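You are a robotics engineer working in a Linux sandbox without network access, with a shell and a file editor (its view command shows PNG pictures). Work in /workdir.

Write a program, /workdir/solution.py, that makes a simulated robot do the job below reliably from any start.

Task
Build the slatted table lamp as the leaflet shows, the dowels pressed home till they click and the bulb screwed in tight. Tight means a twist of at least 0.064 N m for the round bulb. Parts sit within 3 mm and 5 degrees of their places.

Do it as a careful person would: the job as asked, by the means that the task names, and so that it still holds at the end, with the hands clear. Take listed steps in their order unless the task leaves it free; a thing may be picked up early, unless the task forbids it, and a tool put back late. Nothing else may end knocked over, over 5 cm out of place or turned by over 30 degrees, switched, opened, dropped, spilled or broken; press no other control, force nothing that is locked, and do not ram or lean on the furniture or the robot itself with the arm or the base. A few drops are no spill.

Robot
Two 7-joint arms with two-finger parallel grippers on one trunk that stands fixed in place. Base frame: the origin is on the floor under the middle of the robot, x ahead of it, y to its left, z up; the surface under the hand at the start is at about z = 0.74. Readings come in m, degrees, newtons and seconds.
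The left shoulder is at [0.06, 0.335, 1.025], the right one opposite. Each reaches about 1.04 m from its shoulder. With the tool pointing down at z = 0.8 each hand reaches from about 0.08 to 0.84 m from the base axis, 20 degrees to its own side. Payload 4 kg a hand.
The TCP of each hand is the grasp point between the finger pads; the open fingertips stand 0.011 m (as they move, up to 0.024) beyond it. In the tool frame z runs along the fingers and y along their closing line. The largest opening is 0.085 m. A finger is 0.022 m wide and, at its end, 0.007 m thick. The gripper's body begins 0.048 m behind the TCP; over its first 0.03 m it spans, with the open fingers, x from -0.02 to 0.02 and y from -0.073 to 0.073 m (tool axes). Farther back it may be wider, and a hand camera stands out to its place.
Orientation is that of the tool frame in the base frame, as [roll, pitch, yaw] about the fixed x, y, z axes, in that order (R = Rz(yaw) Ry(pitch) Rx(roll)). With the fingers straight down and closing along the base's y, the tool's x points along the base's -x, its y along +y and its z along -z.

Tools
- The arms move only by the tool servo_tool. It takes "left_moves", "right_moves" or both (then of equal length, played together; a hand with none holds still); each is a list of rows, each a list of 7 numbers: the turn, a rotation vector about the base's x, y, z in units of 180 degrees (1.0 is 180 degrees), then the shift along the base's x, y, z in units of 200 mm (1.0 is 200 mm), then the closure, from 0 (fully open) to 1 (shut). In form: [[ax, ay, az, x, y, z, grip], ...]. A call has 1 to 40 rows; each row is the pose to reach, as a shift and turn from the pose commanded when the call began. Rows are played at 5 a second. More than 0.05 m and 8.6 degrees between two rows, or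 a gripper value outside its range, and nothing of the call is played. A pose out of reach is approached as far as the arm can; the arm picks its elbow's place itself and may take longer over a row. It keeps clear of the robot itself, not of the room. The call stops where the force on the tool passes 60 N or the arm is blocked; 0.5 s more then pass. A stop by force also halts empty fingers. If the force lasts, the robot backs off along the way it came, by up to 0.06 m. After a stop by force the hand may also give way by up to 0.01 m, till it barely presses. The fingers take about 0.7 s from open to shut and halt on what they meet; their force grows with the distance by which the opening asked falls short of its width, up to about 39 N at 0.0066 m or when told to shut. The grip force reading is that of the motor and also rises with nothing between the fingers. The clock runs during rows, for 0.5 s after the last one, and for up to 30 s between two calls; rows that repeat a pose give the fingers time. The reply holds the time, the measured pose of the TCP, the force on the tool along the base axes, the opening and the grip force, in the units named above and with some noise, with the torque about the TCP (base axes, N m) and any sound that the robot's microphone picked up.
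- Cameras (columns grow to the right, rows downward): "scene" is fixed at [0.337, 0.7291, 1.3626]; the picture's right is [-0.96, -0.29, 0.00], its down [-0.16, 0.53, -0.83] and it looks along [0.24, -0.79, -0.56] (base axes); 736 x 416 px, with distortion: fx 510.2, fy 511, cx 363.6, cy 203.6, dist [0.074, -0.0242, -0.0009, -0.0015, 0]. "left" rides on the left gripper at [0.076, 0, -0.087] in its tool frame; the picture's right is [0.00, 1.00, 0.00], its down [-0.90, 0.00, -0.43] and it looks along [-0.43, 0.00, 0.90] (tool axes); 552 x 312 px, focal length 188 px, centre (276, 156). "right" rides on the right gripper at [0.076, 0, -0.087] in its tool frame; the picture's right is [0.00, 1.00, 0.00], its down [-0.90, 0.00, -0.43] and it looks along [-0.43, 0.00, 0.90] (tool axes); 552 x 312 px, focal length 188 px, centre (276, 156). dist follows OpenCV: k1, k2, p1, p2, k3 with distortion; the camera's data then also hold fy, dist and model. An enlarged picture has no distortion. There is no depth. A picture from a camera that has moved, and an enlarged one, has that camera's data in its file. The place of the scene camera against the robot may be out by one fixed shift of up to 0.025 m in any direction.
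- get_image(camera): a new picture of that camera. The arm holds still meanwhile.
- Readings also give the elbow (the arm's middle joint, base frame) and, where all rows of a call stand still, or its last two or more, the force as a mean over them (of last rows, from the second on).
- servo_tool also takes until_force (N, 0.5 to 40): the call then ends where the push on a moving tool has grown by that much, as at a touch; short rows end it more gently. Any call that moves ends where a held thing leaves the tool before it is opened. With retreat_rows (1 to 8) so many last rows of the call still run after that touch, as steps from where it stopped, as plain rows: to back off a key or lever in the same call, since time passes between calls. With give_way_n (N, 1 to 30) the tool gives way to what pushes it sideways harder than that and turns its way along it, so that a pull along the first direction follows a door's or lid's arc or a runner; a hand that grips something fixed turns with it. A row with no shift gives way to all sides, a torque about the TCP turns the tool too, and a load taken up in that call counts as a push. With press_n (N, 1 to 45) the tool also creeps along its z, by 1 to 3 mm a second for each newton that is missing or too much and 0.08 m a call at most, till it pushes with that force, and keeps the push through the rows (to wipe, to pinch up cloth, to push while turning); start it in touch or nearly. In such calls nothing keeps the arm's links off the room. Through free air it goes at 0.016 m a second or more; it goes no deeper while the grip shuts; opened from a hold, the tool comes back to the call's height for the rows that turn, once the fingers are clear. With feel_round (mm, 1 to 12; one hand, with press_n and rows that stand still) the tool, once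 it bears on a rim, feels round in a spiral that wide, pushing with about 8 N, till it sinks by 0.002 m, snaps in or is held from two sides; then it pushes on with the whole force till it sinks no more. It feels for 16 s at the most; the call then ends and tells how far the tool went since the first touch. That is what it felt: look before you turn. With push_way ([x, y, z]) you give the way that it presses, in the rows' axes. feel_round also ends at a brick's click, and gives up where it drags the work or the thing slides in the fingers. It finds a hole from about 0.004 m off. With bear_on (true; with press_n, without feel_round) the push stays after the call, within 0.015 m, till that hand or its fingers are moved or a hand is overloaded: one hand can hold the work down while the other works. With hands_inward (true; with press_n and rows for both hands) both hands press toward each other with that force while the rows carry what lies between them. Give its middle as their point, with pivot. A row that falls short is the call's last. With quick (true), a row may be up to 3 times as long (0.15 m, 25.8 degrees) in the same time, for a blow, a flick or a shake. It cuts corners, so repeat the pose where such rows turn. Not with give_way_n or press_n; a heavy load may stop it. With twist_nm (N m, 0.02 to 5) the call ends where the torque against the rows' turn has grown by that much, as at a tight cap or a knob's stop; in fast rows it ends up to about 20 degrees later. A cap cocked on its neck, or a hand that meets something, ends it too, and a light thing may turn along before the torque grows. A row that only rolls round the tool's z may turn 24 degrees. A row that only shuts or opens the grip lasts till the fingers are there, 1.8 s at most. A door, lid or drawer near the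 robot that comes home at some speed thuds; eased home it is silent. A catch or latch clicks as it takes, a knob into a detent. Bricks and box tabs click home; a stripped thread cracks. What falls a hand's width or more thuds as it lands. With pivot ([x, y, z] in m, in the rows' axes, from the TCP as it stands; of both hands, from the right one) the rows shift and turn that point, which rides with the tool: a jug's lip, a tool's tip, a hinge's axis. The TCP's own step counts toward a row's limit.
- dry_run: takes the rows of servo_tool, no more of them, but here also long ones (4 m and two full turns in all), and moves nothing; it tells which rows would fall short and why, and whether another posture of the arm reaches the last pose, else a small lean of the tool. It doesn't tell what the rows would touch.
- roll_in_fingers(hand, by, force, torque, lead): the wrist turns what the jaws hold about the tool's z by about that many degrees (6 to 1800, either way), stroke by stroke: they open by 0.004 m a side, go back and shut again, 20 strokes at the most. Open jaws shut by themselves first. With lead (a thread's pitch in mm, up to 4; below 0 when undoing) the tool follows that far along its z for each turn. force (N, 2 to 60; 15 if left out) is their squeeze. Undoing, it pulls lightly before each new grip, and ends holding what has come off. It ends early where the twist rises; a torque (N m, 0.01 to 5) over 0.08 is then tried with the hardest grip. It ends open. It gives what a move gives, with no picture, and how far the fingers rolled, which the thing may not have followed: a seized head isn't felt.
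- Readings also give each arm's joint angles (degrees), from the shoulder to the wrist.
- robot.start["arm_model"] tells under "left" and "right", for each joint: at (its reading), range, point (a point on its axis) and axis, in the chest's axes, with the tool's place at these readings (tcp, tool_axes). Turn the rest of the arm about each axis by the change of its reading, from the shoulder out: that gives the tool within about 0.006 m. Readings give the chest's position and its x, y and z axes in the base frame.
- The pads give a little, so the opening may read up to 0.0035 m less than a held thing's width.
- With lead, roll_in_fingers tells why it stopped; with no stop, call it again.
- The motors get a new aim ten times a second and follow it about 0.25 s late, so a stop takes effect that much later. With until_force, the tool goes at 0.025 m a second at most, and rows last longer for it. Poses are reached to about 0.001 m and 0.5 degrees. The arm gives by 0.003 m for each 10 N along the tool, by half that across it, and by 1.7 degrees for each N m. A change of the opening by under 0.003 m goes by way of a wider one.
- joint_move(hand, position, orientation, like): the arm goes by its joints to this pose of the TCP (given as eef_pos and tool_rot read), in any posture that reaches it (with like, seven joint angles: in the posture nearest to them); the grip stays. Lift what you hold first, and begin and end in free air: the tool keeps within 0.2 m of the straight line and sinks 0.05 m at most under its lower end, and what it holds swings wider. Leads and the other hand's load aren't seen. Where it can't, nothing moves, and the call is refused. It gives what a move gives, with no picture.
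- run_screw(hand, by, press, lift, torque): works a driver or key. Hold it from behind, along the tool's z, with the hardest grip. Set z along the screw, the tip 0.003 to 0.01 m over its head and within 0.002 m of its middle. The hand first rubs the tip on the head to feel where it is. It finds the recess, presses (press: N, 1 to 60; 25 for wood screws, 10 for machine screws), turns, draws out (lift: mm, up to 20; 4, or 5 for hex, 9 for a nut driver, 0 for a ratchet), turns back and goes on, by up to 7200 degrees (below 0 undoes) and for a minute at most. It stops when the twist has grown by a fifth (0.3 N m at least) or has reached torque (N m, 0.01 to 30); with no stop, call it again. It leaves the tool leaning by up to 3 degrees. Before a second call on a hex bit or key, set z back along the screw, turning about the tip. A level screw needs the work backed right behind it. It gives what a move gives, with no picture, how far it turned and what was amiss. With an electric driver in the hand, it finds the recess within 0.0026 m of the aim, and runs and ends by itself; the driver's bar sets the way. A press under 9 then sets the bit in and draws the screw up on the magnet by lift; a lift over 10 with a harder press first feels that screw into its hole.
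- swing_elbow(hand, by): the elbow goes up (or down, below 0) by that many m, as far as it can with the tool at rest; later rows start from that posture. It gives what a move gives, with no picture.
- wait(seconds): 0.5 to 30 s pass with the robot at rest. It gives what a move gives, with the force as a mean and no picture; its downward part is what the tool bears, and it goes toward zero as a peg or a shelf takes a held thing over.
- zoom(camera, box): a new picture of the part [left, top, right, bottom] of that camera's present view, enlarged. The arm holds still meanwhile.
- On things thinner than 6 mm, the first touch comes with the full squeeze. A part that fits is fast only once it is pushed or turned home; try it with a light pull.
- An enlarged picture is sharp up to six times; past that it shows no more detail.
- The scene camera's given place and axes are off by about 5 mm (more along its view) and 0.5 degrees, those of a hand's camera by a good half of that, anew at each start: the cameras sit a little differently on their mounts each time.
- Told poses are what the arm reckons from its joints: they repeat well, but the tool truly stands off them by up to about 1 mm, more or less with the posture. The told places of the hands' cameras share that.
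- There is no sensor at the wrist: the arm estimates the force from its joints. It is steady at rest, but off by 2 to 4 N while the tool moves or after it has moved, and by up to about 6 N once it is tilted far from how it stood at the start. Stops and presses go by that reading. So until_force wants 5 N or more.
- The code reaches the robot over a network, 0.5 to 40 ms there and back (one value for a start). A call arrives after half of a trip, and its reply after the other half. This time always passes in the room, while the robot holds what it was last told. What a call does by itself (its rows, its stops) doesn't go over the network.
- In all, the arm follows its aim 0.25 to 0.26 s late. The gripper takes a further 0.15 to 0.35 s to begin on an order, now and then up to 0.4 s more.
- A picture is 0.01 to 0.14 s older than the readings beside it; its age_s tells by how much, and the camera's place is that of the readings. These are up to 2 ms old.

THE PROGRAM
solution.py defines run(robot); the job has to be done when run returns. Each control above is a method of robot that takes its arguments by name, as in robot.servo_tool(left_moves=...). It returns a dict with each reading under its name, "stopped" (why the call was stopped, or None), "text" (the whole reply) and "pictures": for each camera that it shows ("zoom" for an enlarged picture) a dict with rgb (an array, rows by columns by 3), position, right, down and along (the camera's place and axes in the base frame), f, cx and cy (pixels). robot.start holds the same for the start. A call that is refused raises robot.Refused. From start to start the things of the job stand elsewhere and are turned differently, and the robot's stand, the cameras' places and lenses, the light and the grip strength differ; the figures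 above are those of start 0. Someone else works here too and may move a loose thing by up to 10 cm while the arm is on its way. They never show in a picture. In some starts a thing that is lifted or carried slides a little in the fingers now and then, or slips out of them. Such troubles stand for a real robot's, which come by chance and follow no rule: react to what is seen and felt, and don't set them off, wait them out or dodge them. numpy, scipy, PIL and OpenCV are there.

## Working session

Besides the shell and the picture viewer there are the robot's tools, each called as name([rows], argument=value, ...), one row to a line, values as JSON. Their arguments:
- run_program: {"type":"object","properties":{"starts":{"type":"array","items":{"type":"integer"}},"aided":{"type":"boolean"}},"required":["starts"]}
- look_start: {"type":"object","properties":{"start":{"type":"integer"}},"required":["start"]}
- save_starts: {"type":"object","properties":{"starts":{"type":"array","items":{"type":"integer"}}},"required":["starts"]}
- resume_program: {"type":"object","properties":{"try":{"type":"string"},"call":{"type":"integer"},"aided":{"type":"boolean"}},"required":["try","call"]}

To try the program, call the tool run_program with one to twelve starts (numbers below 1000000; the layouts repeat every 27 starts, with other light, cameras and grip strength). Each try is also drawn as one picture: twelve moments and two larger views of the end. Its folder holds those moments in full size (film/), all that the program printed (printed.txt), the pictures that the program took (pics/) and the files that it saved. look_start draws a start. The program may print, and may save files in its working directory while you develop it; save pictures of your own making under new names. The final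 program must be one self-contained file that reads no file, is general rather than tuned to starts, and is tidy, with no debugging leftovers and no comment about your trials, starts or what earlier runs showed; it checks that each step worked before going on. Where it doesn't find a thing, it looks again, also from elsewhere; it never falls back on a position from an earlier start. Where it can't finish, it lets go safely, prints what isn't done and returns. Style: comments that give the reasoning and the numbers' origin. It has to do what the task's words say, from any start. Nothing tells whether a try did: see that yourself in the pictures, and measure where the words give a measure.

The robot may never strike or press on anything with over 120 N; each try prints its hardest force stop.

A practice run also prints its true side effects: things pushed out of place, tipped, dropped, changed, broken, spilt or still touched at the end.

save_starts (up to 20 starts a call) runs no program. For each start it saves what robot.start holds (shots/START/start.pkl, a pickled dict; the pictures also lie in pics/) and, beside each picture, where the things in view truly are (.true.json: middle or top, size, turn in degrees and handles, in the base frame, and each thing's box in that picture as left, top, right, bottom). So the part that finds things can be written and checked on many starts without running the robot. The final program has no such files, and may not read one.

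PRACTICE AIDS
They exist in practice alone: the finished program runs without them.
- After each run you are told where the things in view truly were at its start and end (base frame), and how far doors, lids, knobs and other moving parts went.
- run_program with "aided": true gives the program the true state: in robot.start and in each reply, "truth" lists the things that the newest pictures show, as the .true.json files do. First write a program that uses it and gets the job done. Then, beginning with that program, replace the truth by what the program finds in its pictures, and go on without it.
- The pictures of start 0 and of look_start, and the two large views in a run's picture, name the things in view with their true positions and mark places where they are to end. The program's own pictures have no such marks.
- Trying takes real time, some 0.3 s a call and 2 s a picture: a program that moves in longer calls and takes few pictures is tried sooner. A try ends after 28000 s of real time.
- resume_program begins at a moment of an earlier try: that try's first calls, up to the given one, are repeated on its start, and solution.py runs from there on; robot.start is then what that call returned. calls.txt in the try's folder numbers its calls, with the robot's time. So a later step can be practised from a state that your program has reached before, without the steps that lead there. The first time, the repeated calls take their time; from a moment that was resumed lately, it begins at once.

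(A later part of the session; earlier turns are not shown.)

```bash
cd /workdir && cat src/60_arm.py src/70_plan.py
```

```text
# ---------------------------------------------------------------- one arm

WRIST = 0.3095      # from the wrist's centre to the TCP, by the arm model
REACH = 0.72        # from shoulder to wrist; the arm is straight at 0.735
SAFE = TABLE + 0.16     # 20 mm over the dowels' tips, the highest point of the work
TOUCH = 6           # N; the force estimate wanders by up to 4 N on the move
WIDE = 0.085        # the largest opening


class Trouble(Exception):
    """Something went otherwise than planned; a new look and a new try may mend it."""


class Arm:
    """An arm with its gripper and camera. load is the thing held, grasp its pose in the hand."""

    def __init__(self, robot, readings, name):
        self.robot, self.readings, self.name = robot, readings, name
        self.side = 1 if name == 'left' else -1
        self.shoulder = np.array([0.06, self.side * 0.335, 1.025])
        self.closure, self.heard = 0.0, ''
        self.load = self.grasp = self.width = None
        self.mount = np.eye(4)
        self.first = Picture(readings['pictures'][name], self, [])
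        self.lens = inv(self.T) @ self.first.told

    @property
    def T(self):
        T = pose(self.readings[self.name + '_eef_pos'])
        T[:3, :3] = Rotation.from_euler('xyz', self.readings[self.name + '_tool_rot'], True).as_matrix()
        return T

    @property
    def opening(self):
        return np.clip(self.readings[self.name + '_grip_width'], 0, WIDE)

    def call(self, tool, **arguments):
        """Use one of the robot's tools, and keep track of the load and of what was heard."""
        reply = getattr(self.robot, tool)(**arguments)
        self.readings.update(reply)
        self.heard += ''.join(line for line in reply['text'].splitlines() if line.startswith('heard'))
        if self.load:
            self.load.T = self.T @ self.grasp
            if self.slipped:
                raise Trouble(f'the {self.load.name} slipped out of the fingers')
        return reply

    @property
    def slipped(self):
        return self.opening < self.width - 5 * MM

    # Reach

    def wrist(self, T):
        return T[..., :3, 3] - WRIST * T[..., :3, 2] - self.shoulder

    def easy_yaw(self, T):
        """The tool's yaw at which the last joint is at zero; the elbow's swing adds 20 degrees."""
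        return heading(self.wrist(T)) - 20 * self.side

    def strain(self, T, rise, most_lean):
        """How awkward an array of tool poses is; infinite where the arm can't rise from one."""
        wrist = self.wrist(T)
        reach = np.maximum(norm(wrist, axis=-1), norm(wrist + rise * UP, axis=-1))
        twist = np.abs(wrap(tool_yaw(T) - self.easy_yaw(T)))
        lean = np.degrees(np.arccos(np.clip(-T[..., 2, 2], -1, 1)))
        across = 0.335 - self.side * T[..., 1, 3]
        # The last joint ends at 175 degrees; the trunk and the parked arm need room too.
        possible = (reach < REACH) & (twist < 140) & (lean < most_lean) & (wrist[..., 0] > 0.15) & (across < 0.56)
        cost = (lean / 20) ** 2 + (twist / 170) ** 2 + (np.maximum(reach - 0.66, 0) / 0.08) ** 2
        return np.where(possible, cost + np.abs(across), np.inf)

    def lifted(self, T, height):
        """T, raised till hand and load clear a height, and leaned as far as the reach demands."""
        body = hand_at(np.eye(4), self.opening).corners
        if self.load:
            body = np.vstack([body, apply(self.grasp, self.load.shape.corners)])
        for _ in range(120):
            T = raised(T, max(0, height - apply(T, body)[:, 2].min()))
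            if norm(self.wrist(T)) < REACH:
                break
            T = pose(T[:3, 3], 0.5 * unit(np.cross(T[:3, 2], self.wrist(T)))) @ pose(-T[:3, 3]) @ T
        return T

    # Motion

    def play(self, poses, **options):
        """Send poses as rows, the last one thrice so that the arm settles. Tells why it stopped."""
        poses, start = [*poses, poses[-1], poses[-1]], self.T
        while poses:
            some, poses = poses[:40], poses[40:]
            rows = [[*rotvec(T @ inv(start)) / 180, *(T - start)[:3, 3] / 0.2, self.closure] for T in some]
            stopped = self.call('servo_tool', **{self.name + '_moves': np.array(rows).tolist()}, **options)['stopped']
            if stopped and 'left the tool' in stopped and self.load:
                self.call('wait', seconds=1)
            if stopped:
                return stopped
            start = some[-1]
        return None

    def off(self, goal):
        """How far the hand is off a pose: its shift, and its turn over the 0.1 m of a load."""
        return norm((self.T - goal)[:3, 3]) + 0.1 * np.radians(norm(rotvec(self.T @ inv(goal))))

    def glide(self, goal, turn=None, height=None):
        """Go in free air, gently at both ends; turn is the change of yaw if not the shortest."""
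        if self.off(goal) < 4 * MM and abs(turn or 0) < 180:
            return
        start = self.T
        way, lean = (goal - start)[:3, 3], tool_lean(goal) - tool_lean(start)
        turn = wrap(tool_yaw(goal) - tool_yaw(start)) if turn is None else turn
        # The middle rows are 1.5 times the mean, and must keep under 0.05 m and 8.6 degrees.
        effort = max(norm(way) / 0.042, (abs(turn) + norm(lean)) / 7.5)
        steps = np.linspace(0, 1, int(1.5 * effort) + 3)[1:]
        poses = [tool_pose(start[:3, 3] + s * way, tool_yaw(start) + s * turn, tool_lean(start) + s * lean)
                 for s in steps * steps * (3 - 2 * steps)]
        if self.play(poses if height is None else [self.lifted(T, height) for T in poses]):
            raise Trouble(f'the {self.name} arm was stopped on its way')
        if self.off(goal) > 0.02:
            raise Trouble(f'the {self.name} arm fell short of a pose')

    def settle(self, goal):
        """Glide to a pose, take out the millimetre that the arm leaves, and check that it is there."""
        self.glide(goal)
        for _ in range(2):
            if 1.3 * MM < self.off(goal) < 9 * MM:
                self.play([goal])
        if self.off(goal) > 4 * MM:
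            raise Trouble(f'the {self.name} arm fell short of a pose')

    def feel(self, goal, force=TOUCH, step=5 * MM):
        """Go slowly in a straight line; tells whether the hand got there without a touch."""
        start = self.T
        way, turn = (goal - start)[:3, 3], rotvec(goal @ inv(start))
        steps = np.linspace(0, 1, int(max(norm(way) / step, norm(turn) / 3)) + 2)[1:]
        if self.play([pose(start[:3, 3] + s * way, s * turn) @ pose(-start[:3, 3]) @ start
                      for s in steps], until_force=force):
            return False
        # Held up by less than that force, the arm still aims at the goal: take the push off.
        short = (self.T - goal)[:3, 3]
        if norm(short) > 3 * MM:
            self.play([pose(short * min(1, 0.04 / norm(short))) @ self.T])
        return norm(short) <= 3 * MM

    def travel(self, goal, height=SAFE):
        """Rise to clear a height, and cross over to above goal, turning the way that the wrist can."""
        start, end = self.lifted(self.T, height), self.lifted(goal, height)
        self.glide(start)
        # A load swings wide as it turns, so it crosses well in front of the leaflet.
        front = 0.66 if self.load and norm((end - start)[:2, 3]) > 0.1 else np.inf
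        near_start, near_end = (pose(X * min(0, front - T[0, 3])) @ T for T in (start, end))
        self.glide(near_start)
        about = self.easy_yaw(self.T) - self.side * self.readings[self.name + '_joint angles'][6]
        now = about + wrap(tool_yaw(self.T) - about)
        then = self.easy_yaw(end) + wrap(tool_yaw(end) - self.easy_yaw(end))
        self.glide(near_end, then - now, height)
        self.glide(end)

    @property
    def wound_up(self):
        """The shoulder reaches each place in two ways, with its second joint bent to either side;
        only with that joint above zero does the first one's range serve the whole table."""
        first, second = self.readings[self.name + '_joint angles'][:2]
        return second < 0 or abs(first) > 110

    def park(self):
        """Go out of the other arm's way, and unwind the shoulder there if need be."""
        self.travel(tool_pose((0.4, self.side * 0.52, 1.03), 0))
        if self.wound_up:
            self.call('joint_move', hand=self.name, position=self.T[:3, 3].tolist(), orientation=[180, 0, 0],
                      like=[-50 * self.side, 15, 25 * self.side, 100, 0, 65, -25 * self.side])

    def fingers(self, opening):
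        """Set the opening; 0 is the full grip."""
        self.closure = 1 - min(opening, WIDE) / WIDE
        if self.play([self.T]):         # a slip may be reported only now, which ends the call
            self.play([self.T])

    def let_go(self):
        """Open by 3.5 mm a side: enough to come free, and little enough for the room at hand."""
        self.load = None
        self.fingers(self.width + 7 * MM)

    # Camera

    def photo(self, points=None):
        """A wide picture, or one enlarged (six times at most) to show the points and 12 mm more."""
        if points is None:
            data = self.call('get_image', camera=self.name)['pictures'][self.name]
        else:
            size = self.first.size
            points = np.vstack([points + 12 * MM * side for side in (X, -X, Y, -Y)])
            pixels = self.first.project(points, self.T @ self.lens @ self.mount).clip(0, size)
            low, high = pixels.min(0), pixels.max(0)
            half = size * max(*(high - low) / size, 1 / 6) / 2
            middle = np.clip((low + high) / 2, half, size - half)
            data = self.call('zoom', camera=self.name, box=np.r_[middle - half, middle + half].tolist())
            data = data['pictures']['zoom']
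        held = [Thing(self.load.shape, self.load.T)] if self.load else []
        return Picture(data, self, [hand_at(self.T, self.opening), *held])

    def look_at(self, spot, height, yaw):
        """Hold the camera at a height over the table, with a spot in the clear part of its view.

        Far spots are seen from the front, which spares the reach and shows the dowels apart.
        """
        T = tool_pose((*spot[:2], TABLE + height), yaw, -Y * np.interp(spot[0], (0.55, 0.78), (0, 20)))
        for _ in range(3):
            # Between the picture's top and the fingertips, the middle lies 7 degrees inward.
            sight = T[:3, :3] @ (-0.12, 0, 1)
            T[:3, 3] = (*spot[:2], TABLE) + sight * height / sight[2] - T[:3, :3] @ self.lens[:3, 3]
            T = self.lifted(T, SAFE)
        self.travel(T)


# ---------------------------------------------------------------- choosing a grasp

PAD = 12 * MM       # how far behind the fingertips the gripped point lies


def slat_grips(offsets):
    return [((side * x, 0, 11), axis, width, cost) for x, cost in offsets for side in {1, -1 if x else 1}
            for axis, width in ((Y, 24), (UP, 22))]


# Per part: the point gripped (mm), the axis gripped along (None: any across a round part), the
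# width (mm) and a cost. A long slat is best held off its middle, or the knuckles meet the shade.
GRIPS = {
    'base': [((0, 0, 48), None, 34, 0)],
    'dowel': [((0, 0, z), None, 10, cost) for z, cost in ((19, 0), (111, 0), (42, 2), (88, 2), (65, 3))],
    'bulb': [((0, 0, 48), None, 40, 0)],
    'tube shade': [((0, 0, z), None, 56, 0) for z in (16, 88)],
    'long slat': slat_grips([(42, 0), (54, 0.4), (30, 0.6), (0, 0.8), (68, 1.5)]),
    'short slat': slat_grips([(0, 0), (15, 0.3), (30, 0.6), (48, 1.5)]),
    'frame': [((68 * side, y, 9), X, 28, abs(y) / 40) for side in (-1, 1) for y in (0, -18, 18)]
             + [((x, 48 * side, 9), Y, 28, 1) for side in (-1, 1) for x in (0, -36, 36)],
}

# hand: the tool's pose in the part's frame; held: the part's pose in the hand once gripped.
Grasp = namedtuple('Grasp', 'hand held width cost')
Plan = namedtuple('Plan', 'arm thing grasp spare goal')


def grasps(thing, rolled):
    """All ways to take a thing as it rests now.

    Where rolled is allowed, flat pads may be askew to flat faces to gain reach. The part may
    or may not then turn square with them, which will do for moving it but not for fitting it.
    """
    top = thing.corners[:, 2].max()
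    for point, axis, width, cost in GRIPS[thing.name]:
        point, width = apply(thing.T, MM * np.array(point)), MM * width
        closing = np.cross(thing.T[:3, 2], UP) if axis is None else thing.T[:3, :3] @ axis
        # What a perched part rests on may lie right under the fingers.
        floor = max(TABLE, point[2] - width / 2) if perched(thing) else TABLE
        if (point[2] < top - 0.03 and not perched(thing)) or abs(closing[2]) > 0.72:
            continue
        if norm(closing) < 0.05:
            sides = [tool_pose(point, yaw) for yaw in range(0, 360, 15)]
        else:
            sides = [pose(point, swing(closing * (1, 1, 0), closing)) @ tool_pose((0, 0, 0), heading(closing) + turn)
                     for turn in (-90, 90)]
        fingers = np.vstack([gripper(round(width / MM) + more).corners for more in (0, 14)])
        for side, pitch, roll in product(sides, (0, -10, 10, -20, 20, -35, 35, -45, 45, -55, 55),
                                         (0, -8, 8, -16, 16) if rolled and axis is not None else (0,)):
            square = side @ turned('y', pitch)
            T = backed(square @ turned('x', roll), fingertip(width) - PAD)
            rise = max(0, floor + 3.5 * MM - apply(T, fingers)[:, 2].min())
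            if rise < PAD:
                held = pose(apply(inv(raised(T, rise)), point) * (1, 0, 1)) @ inv(square) @ thing.T
                # The camera sees no farther out than 14 degrees, and should see the part's end.
                corners = apply(held, thing.shape.corners) - (0.076, 0, -0.087)
                blind = thing.name != 'base' and (corners[:, 0] > 0.2 * corners[:, 2]).any()
                yield Grasp(inv(thing.T) @ raised(T, rise), held, width, cost + abs(roll) / 4 + blind)


def flips(shape):
    """Bulb and base have a right way up; the other parts are the same turned over."""
    over = pose(2 * shape.middle) @ turned('x', 180)
    return [np.eye(4)] if shape.name in ('base', 'bulb') else [np.eye(4), over]


def least_drop(T, width, obstacles, most):
    """How far above T the hand must stay to open clear of the obstacles; None if over most."""
    def free(drop):
        hand = hand_at(raised(T, drop), width + 7 * MM)
        return hand.corners[:, 2].min() > TABLE + 2 * MM and gap(hand, obstacles) > 1 * MM

    if free(0):
        return 0.0
    if most == 0 or not free(most):
        return None
    low, high = 0.0, most
    while high - low > 1.5 * MM:
        middle = (low + high) / 2
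        low, high = (low, middle) if free(middle) else (middle, high)
    return high


def plan(arms, thing, goals, others, clutter, spare, rise=0.03, drop=0.0, lean=58, rolled=False):
    """The easiest way to carry a thing to one of the goal poses, or None.

    The fingers come down spare wider than the thing. At the goal the hand must be able to
    rise by rise, may let go drop too high, and leans by less than lean.
    """
    options = list(grasps(thing, rolled))
    if not options:
        return None
    goals = np.array([goal @ flip for goal in goals for flip in flips(thing.shape)])
    picks = thing.T @ np.array([grasp.hand for grasp in options])
    places = goals @ inv(np.array([grasp.held for grasp in options]))[:, None]
    costs = np.array([(arm.strain(picks, 0.03, 58) + [grasp.cost for grasp in options])[:, None]
                      + arm.strain(places, rise, lean) for arm in arms])

    @lru_cache(None)
    def can_pick(i):
        hand = hand_at(picks[i], options[i].width + spare)
        return min(gap(hand, [thing, *others]), hand.distance(clutter)) > spare / 2 - 4 * MM

    tries = 0
    for a, i, j in zip(*np.unravel_index(costs.argsort(axis=None), costs.shape)):
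        if costs[a, i, j] == np.inf or tries > 150:
            break
        if can_pick(i):
            tries += 1
            if least_drop(places[i, j], options[i].width, others, drop) is not None:
                return Plan(arms[a], thing, options[i], spare, goals[j])
    return None
```

```bash
cd /workdir && sed -n 1,330p src/80_job.py
```

```text
# ---------------------------------------------------------------- the job

# The leaflet's steps: the part, its place on the base, and the height over the table (mm) at
# which its underside first meets the lamp: the base's top, the socket, the bulb, the dowels.
Step = namedtuple('Step', 'shape place entry')
STEPS = [Step(DOWEL, flat(x * MM, y * MM, 10 * MM), 26) for x, y in HOLES]
STEPS += [Step(BULB, flat(0, 0, 35 * MM), 56), Step(TUBE, flat(0, 0, 26 * MM), 107)]
for level in (26, 70):
    STEPS += [Step(LONG, flat(0, y * MM, level * MM), 140) for y in (-45, 45)]
    STEPS += [Step(SHORT, flat(x * MM, 0, (level + 22) * MM, 90), 140) for x in (-65, 65)]
STEPS += [Step(FRAME, flat(0, 0, 114 * MM), 140)]

# From 0.37 m up, a picture shows a strip of the table 0.34 m deep and about 0.6 m wide well.
STATIONS = [(0.45, 0.33), (0.78, 0.33), (0.78, 0.02), (0.45, 0.02),
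            (0.45, -0.17), (0.78, -0.17), (0.78, -0.48), (0.45, -0.48)]
# The fingers come down this much wider than a part; the second is for tight places.
SPARES = (14 * MM, 8 * MM)
# Where a part doesn't enter, it is tried again beside the measured place (mm).
NUDGES = [(0, 0), (0, 0), (1.5, 0), (-1.5, 0), (0, 1.5), (0, -1.5)]
# Where a thing really is, over 0.65 of its lines lie on edges, and elsewhere under 0.5.
SURE = 0.58
# Where to press on each part, in mm from its middle; the first that leaves the hand room.
PUSHES = {'dowel': (0,), 'tube shade': (26,), 'long slat': (36, 22), 'short slat': (22, 12, 0), 'frame': (68,)}
THREAD = 9 * MM     # the bulb sinks by this as it is screwed in: 2.5 turns of a 3.6 mm thread
TRIES = 10


class Unfinished(Exception):
    """The job can't be taken further."""


class Scene:
    """What is where on the table, kept up to date with the hand cameras."""

    def __init__(self, robot):
        readings = dict(robot.start)
        self.arms = [Arm(robot, readings, name) for name in ('left', 'right')]
        self.arm = self.arms[0]                         # the one at work; the other is parked
        self.things, self.clutter = [], np.zeros((0, 3))
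        self.missing = [BASE, RACK] + [step.shape for step in STEPS]
        self.last_seen = {}                             # where to look first for what is lost
        self.facing = X                                 # the way that the base's x points, roughly

    def use(self, arm):
        if arm is not self.arm:
            self.arm.park()
            self.arm = arm
        return arm

    def others(self, *these):
        return [t for t in self.things if t not in these and all(t is not arm.load for arm in self.arms)]

    def known(self, name):
        return [thing for thing in self.things if thing.name == name]

    def lose(self, thing):
        self.things.remove(thing)
        self.missing.append(thing.shape)
        self.last_seen[thing.shape] = thing.middle
        if thing.name == 'base':
            self.facing = thing.T[:3, 0]

    def adopt(self, pictures, clutter):
        for thing in discover(self.missing, pictures, self.others(), clutter):
            # The base looks the same turned half round, which a push won't have done to it.
            if thing.name == 'base' and thing.T[:3, 0] @ self.facing < 0:
                thing.T = thing.T @ turned('z', 180)
            self.things.append(thing)
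            self.missing.remove(thing.shape)

    def view(self, spot, height=0.37, yaw=0.0, arm=None):
        self.use(arm or self.arms[int(spot[1] < -0.08)]).look_at(spot, height, yaw)
        return self.arm.photo()

    def tour(self, stations, again=False):
        """Pictures from the stations; from other places and sides if they are taken again."""
        if again:
            return [self.view((x - 0.03, y + 0.06), 0.33, 45 * np.sign(-y - 0.02)) for x, y in stations]
        return [self.view(station) for station in stations]

    def survey(self):
        """Look over the whole table, and calibrate each camera on the way."""
        pictures = []
        for arm in self.arms:
            arm.park()
        for arm, stations in zip(self.arms, (STATIONS[:4], STATIONS[4:])):
            self.use(arm).fingers(WIDE)
            pictures += self.tour(stations)
            self.calibrate(arm, pictures)
        self.adopt(pictures, self.clutter)
        if self.missing:
            pictures = self.tour(STATIONS[::-1], again=True)
            self.adopt(pictures, self.clutter)
        self.clutter = map_clutter(pictures, self.things)
        return True

    def calibrate(self, arm, pictures):
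        """Views of the base from opposite sides show the camera's shift, from two heights its tilt."""
        further = (self.view(spot, height, 0, arm) for height in (0.4, 0.32)
                   for spot in product((0.45, 0.7), (-0.12, 0.12)))
        # The camera may sit so far out along its view that the base seems of another size.
        for picture, depth in ((p, d) for p in chain(pictures[::-1], further) for d in (0, 7, -7)):
            arm.mount = pose(depth * MM * UP)
            for base in discover([BASE], [picture], [], self.clutter):
                easy, views = arm.easy_yaw(tool_pose(base.middle, 0)), []
                for twist, height in ((0, 0.42), (105, 0.28), (0, 0.28), (-105, 0.28)):
                    arm.look_at(base.middle, height, easy + twist)
                    views.append(arm.photo(base.corners))
                if calibrate(arm, views, base) > 0.75:
                    return
        raise Unfinished('the base was not found')

    def refresh(self, pictures):
        """Check the last of some wide pictures against what is known; tells if anything moved."""
        moved = [t for t in self.others() if t.shape is not RACK and emptiness(t, pictures[-1]) > 0.25]
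        for thing in moved:
            self.lose(thing)
        if self.missing:
            self.adopt(pictures, self.clutter)
        return bool(moved)

    def seek_strays(self):
        """Look for each newly lost thing where it was last seen: from above, then from aslant."""
        while self.last_seen:
            (shape, spot), pictures = self.last_seen.popitem(), []
            arm = self.arms[int(spot[1] < -0.08)]
            # A picture is wide but not deep, so the camera moves along its width.
            for dx, dy in ((0, 0), (0, 0.15), (0, -0.15), (-0.14, 0), (0.14, 0)):
                if shape in self.missing:
                    aim = np.clip(spot[0] + dx, 0.36, 0.85), spot[1] + dy
                    pictures.append(self.view(aim, 0.38, -90 * arm.side * (dx != 0), arm))
                    self.refresh(pictures)
            if shape in self.missing:
                self.seek_perched(shape, spot, pictures)

    def seek_perched(self, shape, spot, pictures):
        """Look for a part on top of others, which it may have shifted as it fell."""
        for thing in self.others():
            if thing.name != 'base' and norm((thing.middle - spot)[:2]) < 0.25:
                found = fit(thing, pictures, self.others(thing), sliding(thing))
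                if found.share > 0.7 and found.count > 100:
                    thing.T = found.T
        thing = find_perched(shape, spot, pictures, self.others(), self.clutter)
        if thing:
            self.things.append(thing)
            self.missing.remove(shape)

    def find(self, name):
        """The known things of a name; if there is none, the whole table is searched."""
        if not self.known(name):
            self.seek_strays()
        for again in (False, True):
            if not self.known(name):
                pictures = self.tour(STATIONS, again)
                self.adopt(pictures, self.clutter)
        if not self.known(name):
            self.adopt(pictures, self.clutter[:0])      # it may have been taken for clutter
        if not self.known(name):
            raise Unfinished(f'no {name} was found')
        return self.known(name)

    @property
    def lamp(self):
        return self.find('base')[0]

    def measure(self, thing):
        """Fit a thing on the table anew to a close picture, or lose it."""
        picture = self.arm.photo(thing.corners)
        guesses = [thing]
        if thing.shape in (LONG, SHORT) and abs(thing.T[2, 0]) < 0.5:
            rest = POSTURES[thing.name][int(upright(thing))][0]
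            guesses.append(Thing(thing.shape, flat(*thing.middle[:2], TABLE, heading(thing.T[:3, 0])) @ rest))
        fits = [fit(guess, [picture], self.others(thing), sliding(guess)) for guess in guesses]
        before = thing.corners
        thing.T, share, count = first_best(fits, 0.05)
        if (share < SURE or count < 20 or emptiness(thing, picture) > 0.14
                or part_of_longer(thing, [picture], self.others(thing), share + 0.05)):
            self.lose(thing)
            raise Trouble(f'the {thing.name} is not where it was')
        if norm(thing.corners - before, axis=1).max() > 6 * MM:
            raise Trouble(f'the {thing.name} lies otherwise than planned for')

    def measure_load(self, picture, askew=0.5):
        """Fit the held part to a picture; tells whether it is seen there.

        Mostly it sits as it was gripped. Else its weight or a push has made it slide up or down
        between the pads and swing about them; the base also turns about its round socket.
        askew says how many mm it may be out of square with the pads.
        """
        arm, held = self.arm, picture.in_front[1]
        pads = tool_pose(apply(arm.T, UP * (fingertip(arm.width) - PAD)), tool_yaw(arm.T))
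        found = first_best([fit(held, [picture], self.others(), freedoms(
            pads, held.shape.radius, x=1, y=1, z=slide, X=roll, Y=slide, Z=10 if held.shape is BASE else 0.3))
            for slide, roll in ((0.3, 0.5), (8, 0.5), (30, 0.5), (4, 0.5 if held.shape is BASE else askew))], 0.1)
        if found.share > SURE:
            held.T = arm.load.T = found.T
            arm.grasp = inv(arm.T) @ found.T
        return found.share > SURE

    def measure_lamp(self, picture, *new):
        """Fit the lamp to a picture; tells whether it is still there, and loses it if not.

        Many of its edges have the same wood on both sides, so fewer of them show. Shifted along
        its length it would still match many, but the table would then show through it.
        """
        lamp = self.lamp
        lamp.T, share, count = fit(lamp, [picture], [*self.others(), *new], sliding(lamp))
        if share < 0.5 or count < 40 or emptiness(lamp, picture) > 0.04:
            self.lose(lamp)
        return lamp in self.things


class Job(Scene):
    """The handling of the parts, step by step."""

    def __init__(self, robot):
        super().__init__(robot)
        self.done = 0               # how many of the STEPS
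        self.fast = False           # whether the present step's part is known to be home
        self.site = None            # where the base is to stand, while it is being moved there
        self.origin = None          # where the load was picked up

    def plan(self, thing, goals, **limits):
        """A plan with room to spare, else a tight one, else one that doubts the clutter."""
        for spare, clutter in ((SPARES[0], self.clutter), (SPARES[1], self.clutter), (SPARES[1], self.clutter[:0])):
            found = plan(self.arms, thing, goals, self.others(thing), clutter, spare, **limits)
            if found:
                return found
        return None

    def pick(self, plan):
        """Look at the part from above and again from close by, then take it and lift it."""
        arm, thing, grasp = self.use(plan.arm), plan.thing, plan.grasp
        arm.travel(backed(thing.T @ grasp.hand, 0.1))
        if self.refresh([arm.photo()]):
            raise Trouble('something has been moved')
        arm.fingers(grasp.width + plan.spare)
        for distance in (0.05, 0.0):
            self.measure(thing)
            if not arm.feel(backed(thing.T @ grasp.hand, distance)):
                raise Trouble(f'the hand met something on its way to the {thing.name}')
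            arm.settle(backed(thing.T @ grasp.hand, distance))
        arm.fingers(0)
        if abs(arm.opening - grasp.width) > 4 * MM:
            arm.fingers(grasp.width + plan.spare)
            raise Trouble(f'the fingers missed the {thing.name}')
        self.origin = thing.T
        arm.load, arm.grasp, arm.width = thing, grasp.held, arm.opening
        arm.glide(raised(arm.T, 0.03))

    def release(self):
        self.arm.let_go()
        self.arm.glide(backed(self.arm.T, 0.05))

    def put_down(self, goal):
        """Set the load down on the table (or back in the rack) by feel."""
        arm, thing = self.arm, self.arm.load
        arm.travel(goal @ inv(arm.grasp))
        self.refresh([arm.photo()])
        self.measure_load(arm.photo(thing.corners), askew=20)
        if not room_for(Thing(thing.shape, goal), self.others(), self.clutter[:0]):
            raise Trouble(f'the place for the {thing.name} is taken')
        if arm.feel(raised(goal, 0.03) @ inv(arm.grasp)):
            arm.settle(raised(goal, 0.03) @ inv(arm.grasp))
            arm.feel(raised(goal, -1.5 * MM) @ inv(arm.grasp), step=2.5 * MM)
        if (thing.T - goal)[2, 3] > 5 * MM:
            raise Trouble(f'the {thing.name} did not come down to the table')
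        self.release()
        thing.T = goal

    def free_spots(self, thing):
        """Three places within easy reach where a thing can be gripped again from any side."""
        spots = np.array(list(product(np.arange(0.38, 0.67, 0.02), np.arange(-0.5, 0.41, 0.02))))
        planned = [Thing(BASE, self.site)] if self.site is not None else []
        taken = np.vstack([self.clutter] + [other.skin for other in self.others(thing) + planned])
        room = cKDTree(taken[:, :2]).query(spots)[0] - thing.shape.radius
        cost = (norm(spots - thing.middle[:2], axis=1) + norm(spots - (0.45, 0), axis=1)
                + 30 * np.maximum(0.05 - room, 0))
        return spots[cost.argsort()[:3]]

    def relocate(self, thing):
        """Bring a part to a free spot, and nearer to the posture that it has in the lamp.

        A hand can lean by 45 degrees to either side, so one move can tip a part up or lay it
        down. A slat on its side is stood on its end, to be gripped by its other two faces next.
        """
        rests, any_yaw = [], range(0, 360, 30)
        if thing.shape in (LONG, SHORT) and abs(thing.T[2, 1]) > 0.9:
            rests.append((lying(thing.shape, 'y', 90), any_yaw))
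        elif thing.shape is not DOWEL:
            rests.append((np.eye(4), any_yaw))
        if perched(thing) or not upright(thing):
            # Failing that, it is laid with its top towards the robot, where it is easiest to tip.
            rests += [(rest, (150, 180, 210)) for rest, _, _ in POSTURES[thing.name][1:]]
        for rest, yaws in rests:
            found = self.plan(thing, [flat(*spot, TABLE, yaw) @ rest
                                      for spot in self.free_spots(thing) for yaw in yaws], rolled=True)
            if found:
                self.pick(found)
                return self.put_down(found.goal)
        return self.shove(thing)

    def shove(self, thing):
        """Push a part that leaves the fingers no room, with the shut hand, to where it does."""
        others = self.others(thing)
        length = heading(thing.T[:3, 2 if thing.shape in ROUND else 0])
        for way, turn, twist, lean, arm in product(
                (0.04, 0.07, 0.1, 0.13), (0, 180, 90, 270), (90, -90), (0, 15), self.arms):
            # The finger's back, 13 mm thick, starts 6 mm from the part and 5 mm over the table.
            along = turned('z', length + turn)[:3, 0]
            tip = thing.middle - along * (np.ptp(thing.corners @ along) / 2 + 19 * MM)
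            hand = backed(tool_pose((*tip[:2], TABLE + 5 * MM), length + turn + twist, -lean * Y), fingertip(0))
            shifts = [pose(along * s) for s in np.linspace(0, way + 6 * MM, 8)]
            swept = [Thing(t.shape, shift @ t.T) for t in (hand_at(hand, 0), thing) for shift in shifts]
            pushed = swept[-2]      # a little short of the end, in case the part lags
            if (arm.strain(np.array(shifts) @ hand, 0.03, 58).max() < np.inf
                    and all(min(gap(t, others), t.distance(self.clutter)) > 2 * MM for t in swept[:8] + swept[9:])
                    and plan(self.arms, pushed, [pushed.T], others, self.clutter, SPARES[0], lean=22)):
                before = thing.T
                self.use(arm).travel(backed(hand, 0.06))
                arm.fingers(0)
                self.measure(thing)
                hand = thing.T @ inv(before) @ hand
                if not (arm.feel(hand) and arm.feel(shifts[-1] @ hand, force=2 * TOUCH)):
                    raise Trouble(f'the {thing.name} could not be pushed')
                thing.T = pose(along * way) @ thing.T
                arm.glide(pose(-6 * MM * along) @ arm.T)
                return arm.glide(backed(arm.T, 0.05))
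        raise Unfinished(f'there is no way to grip the {thing.name}')
```

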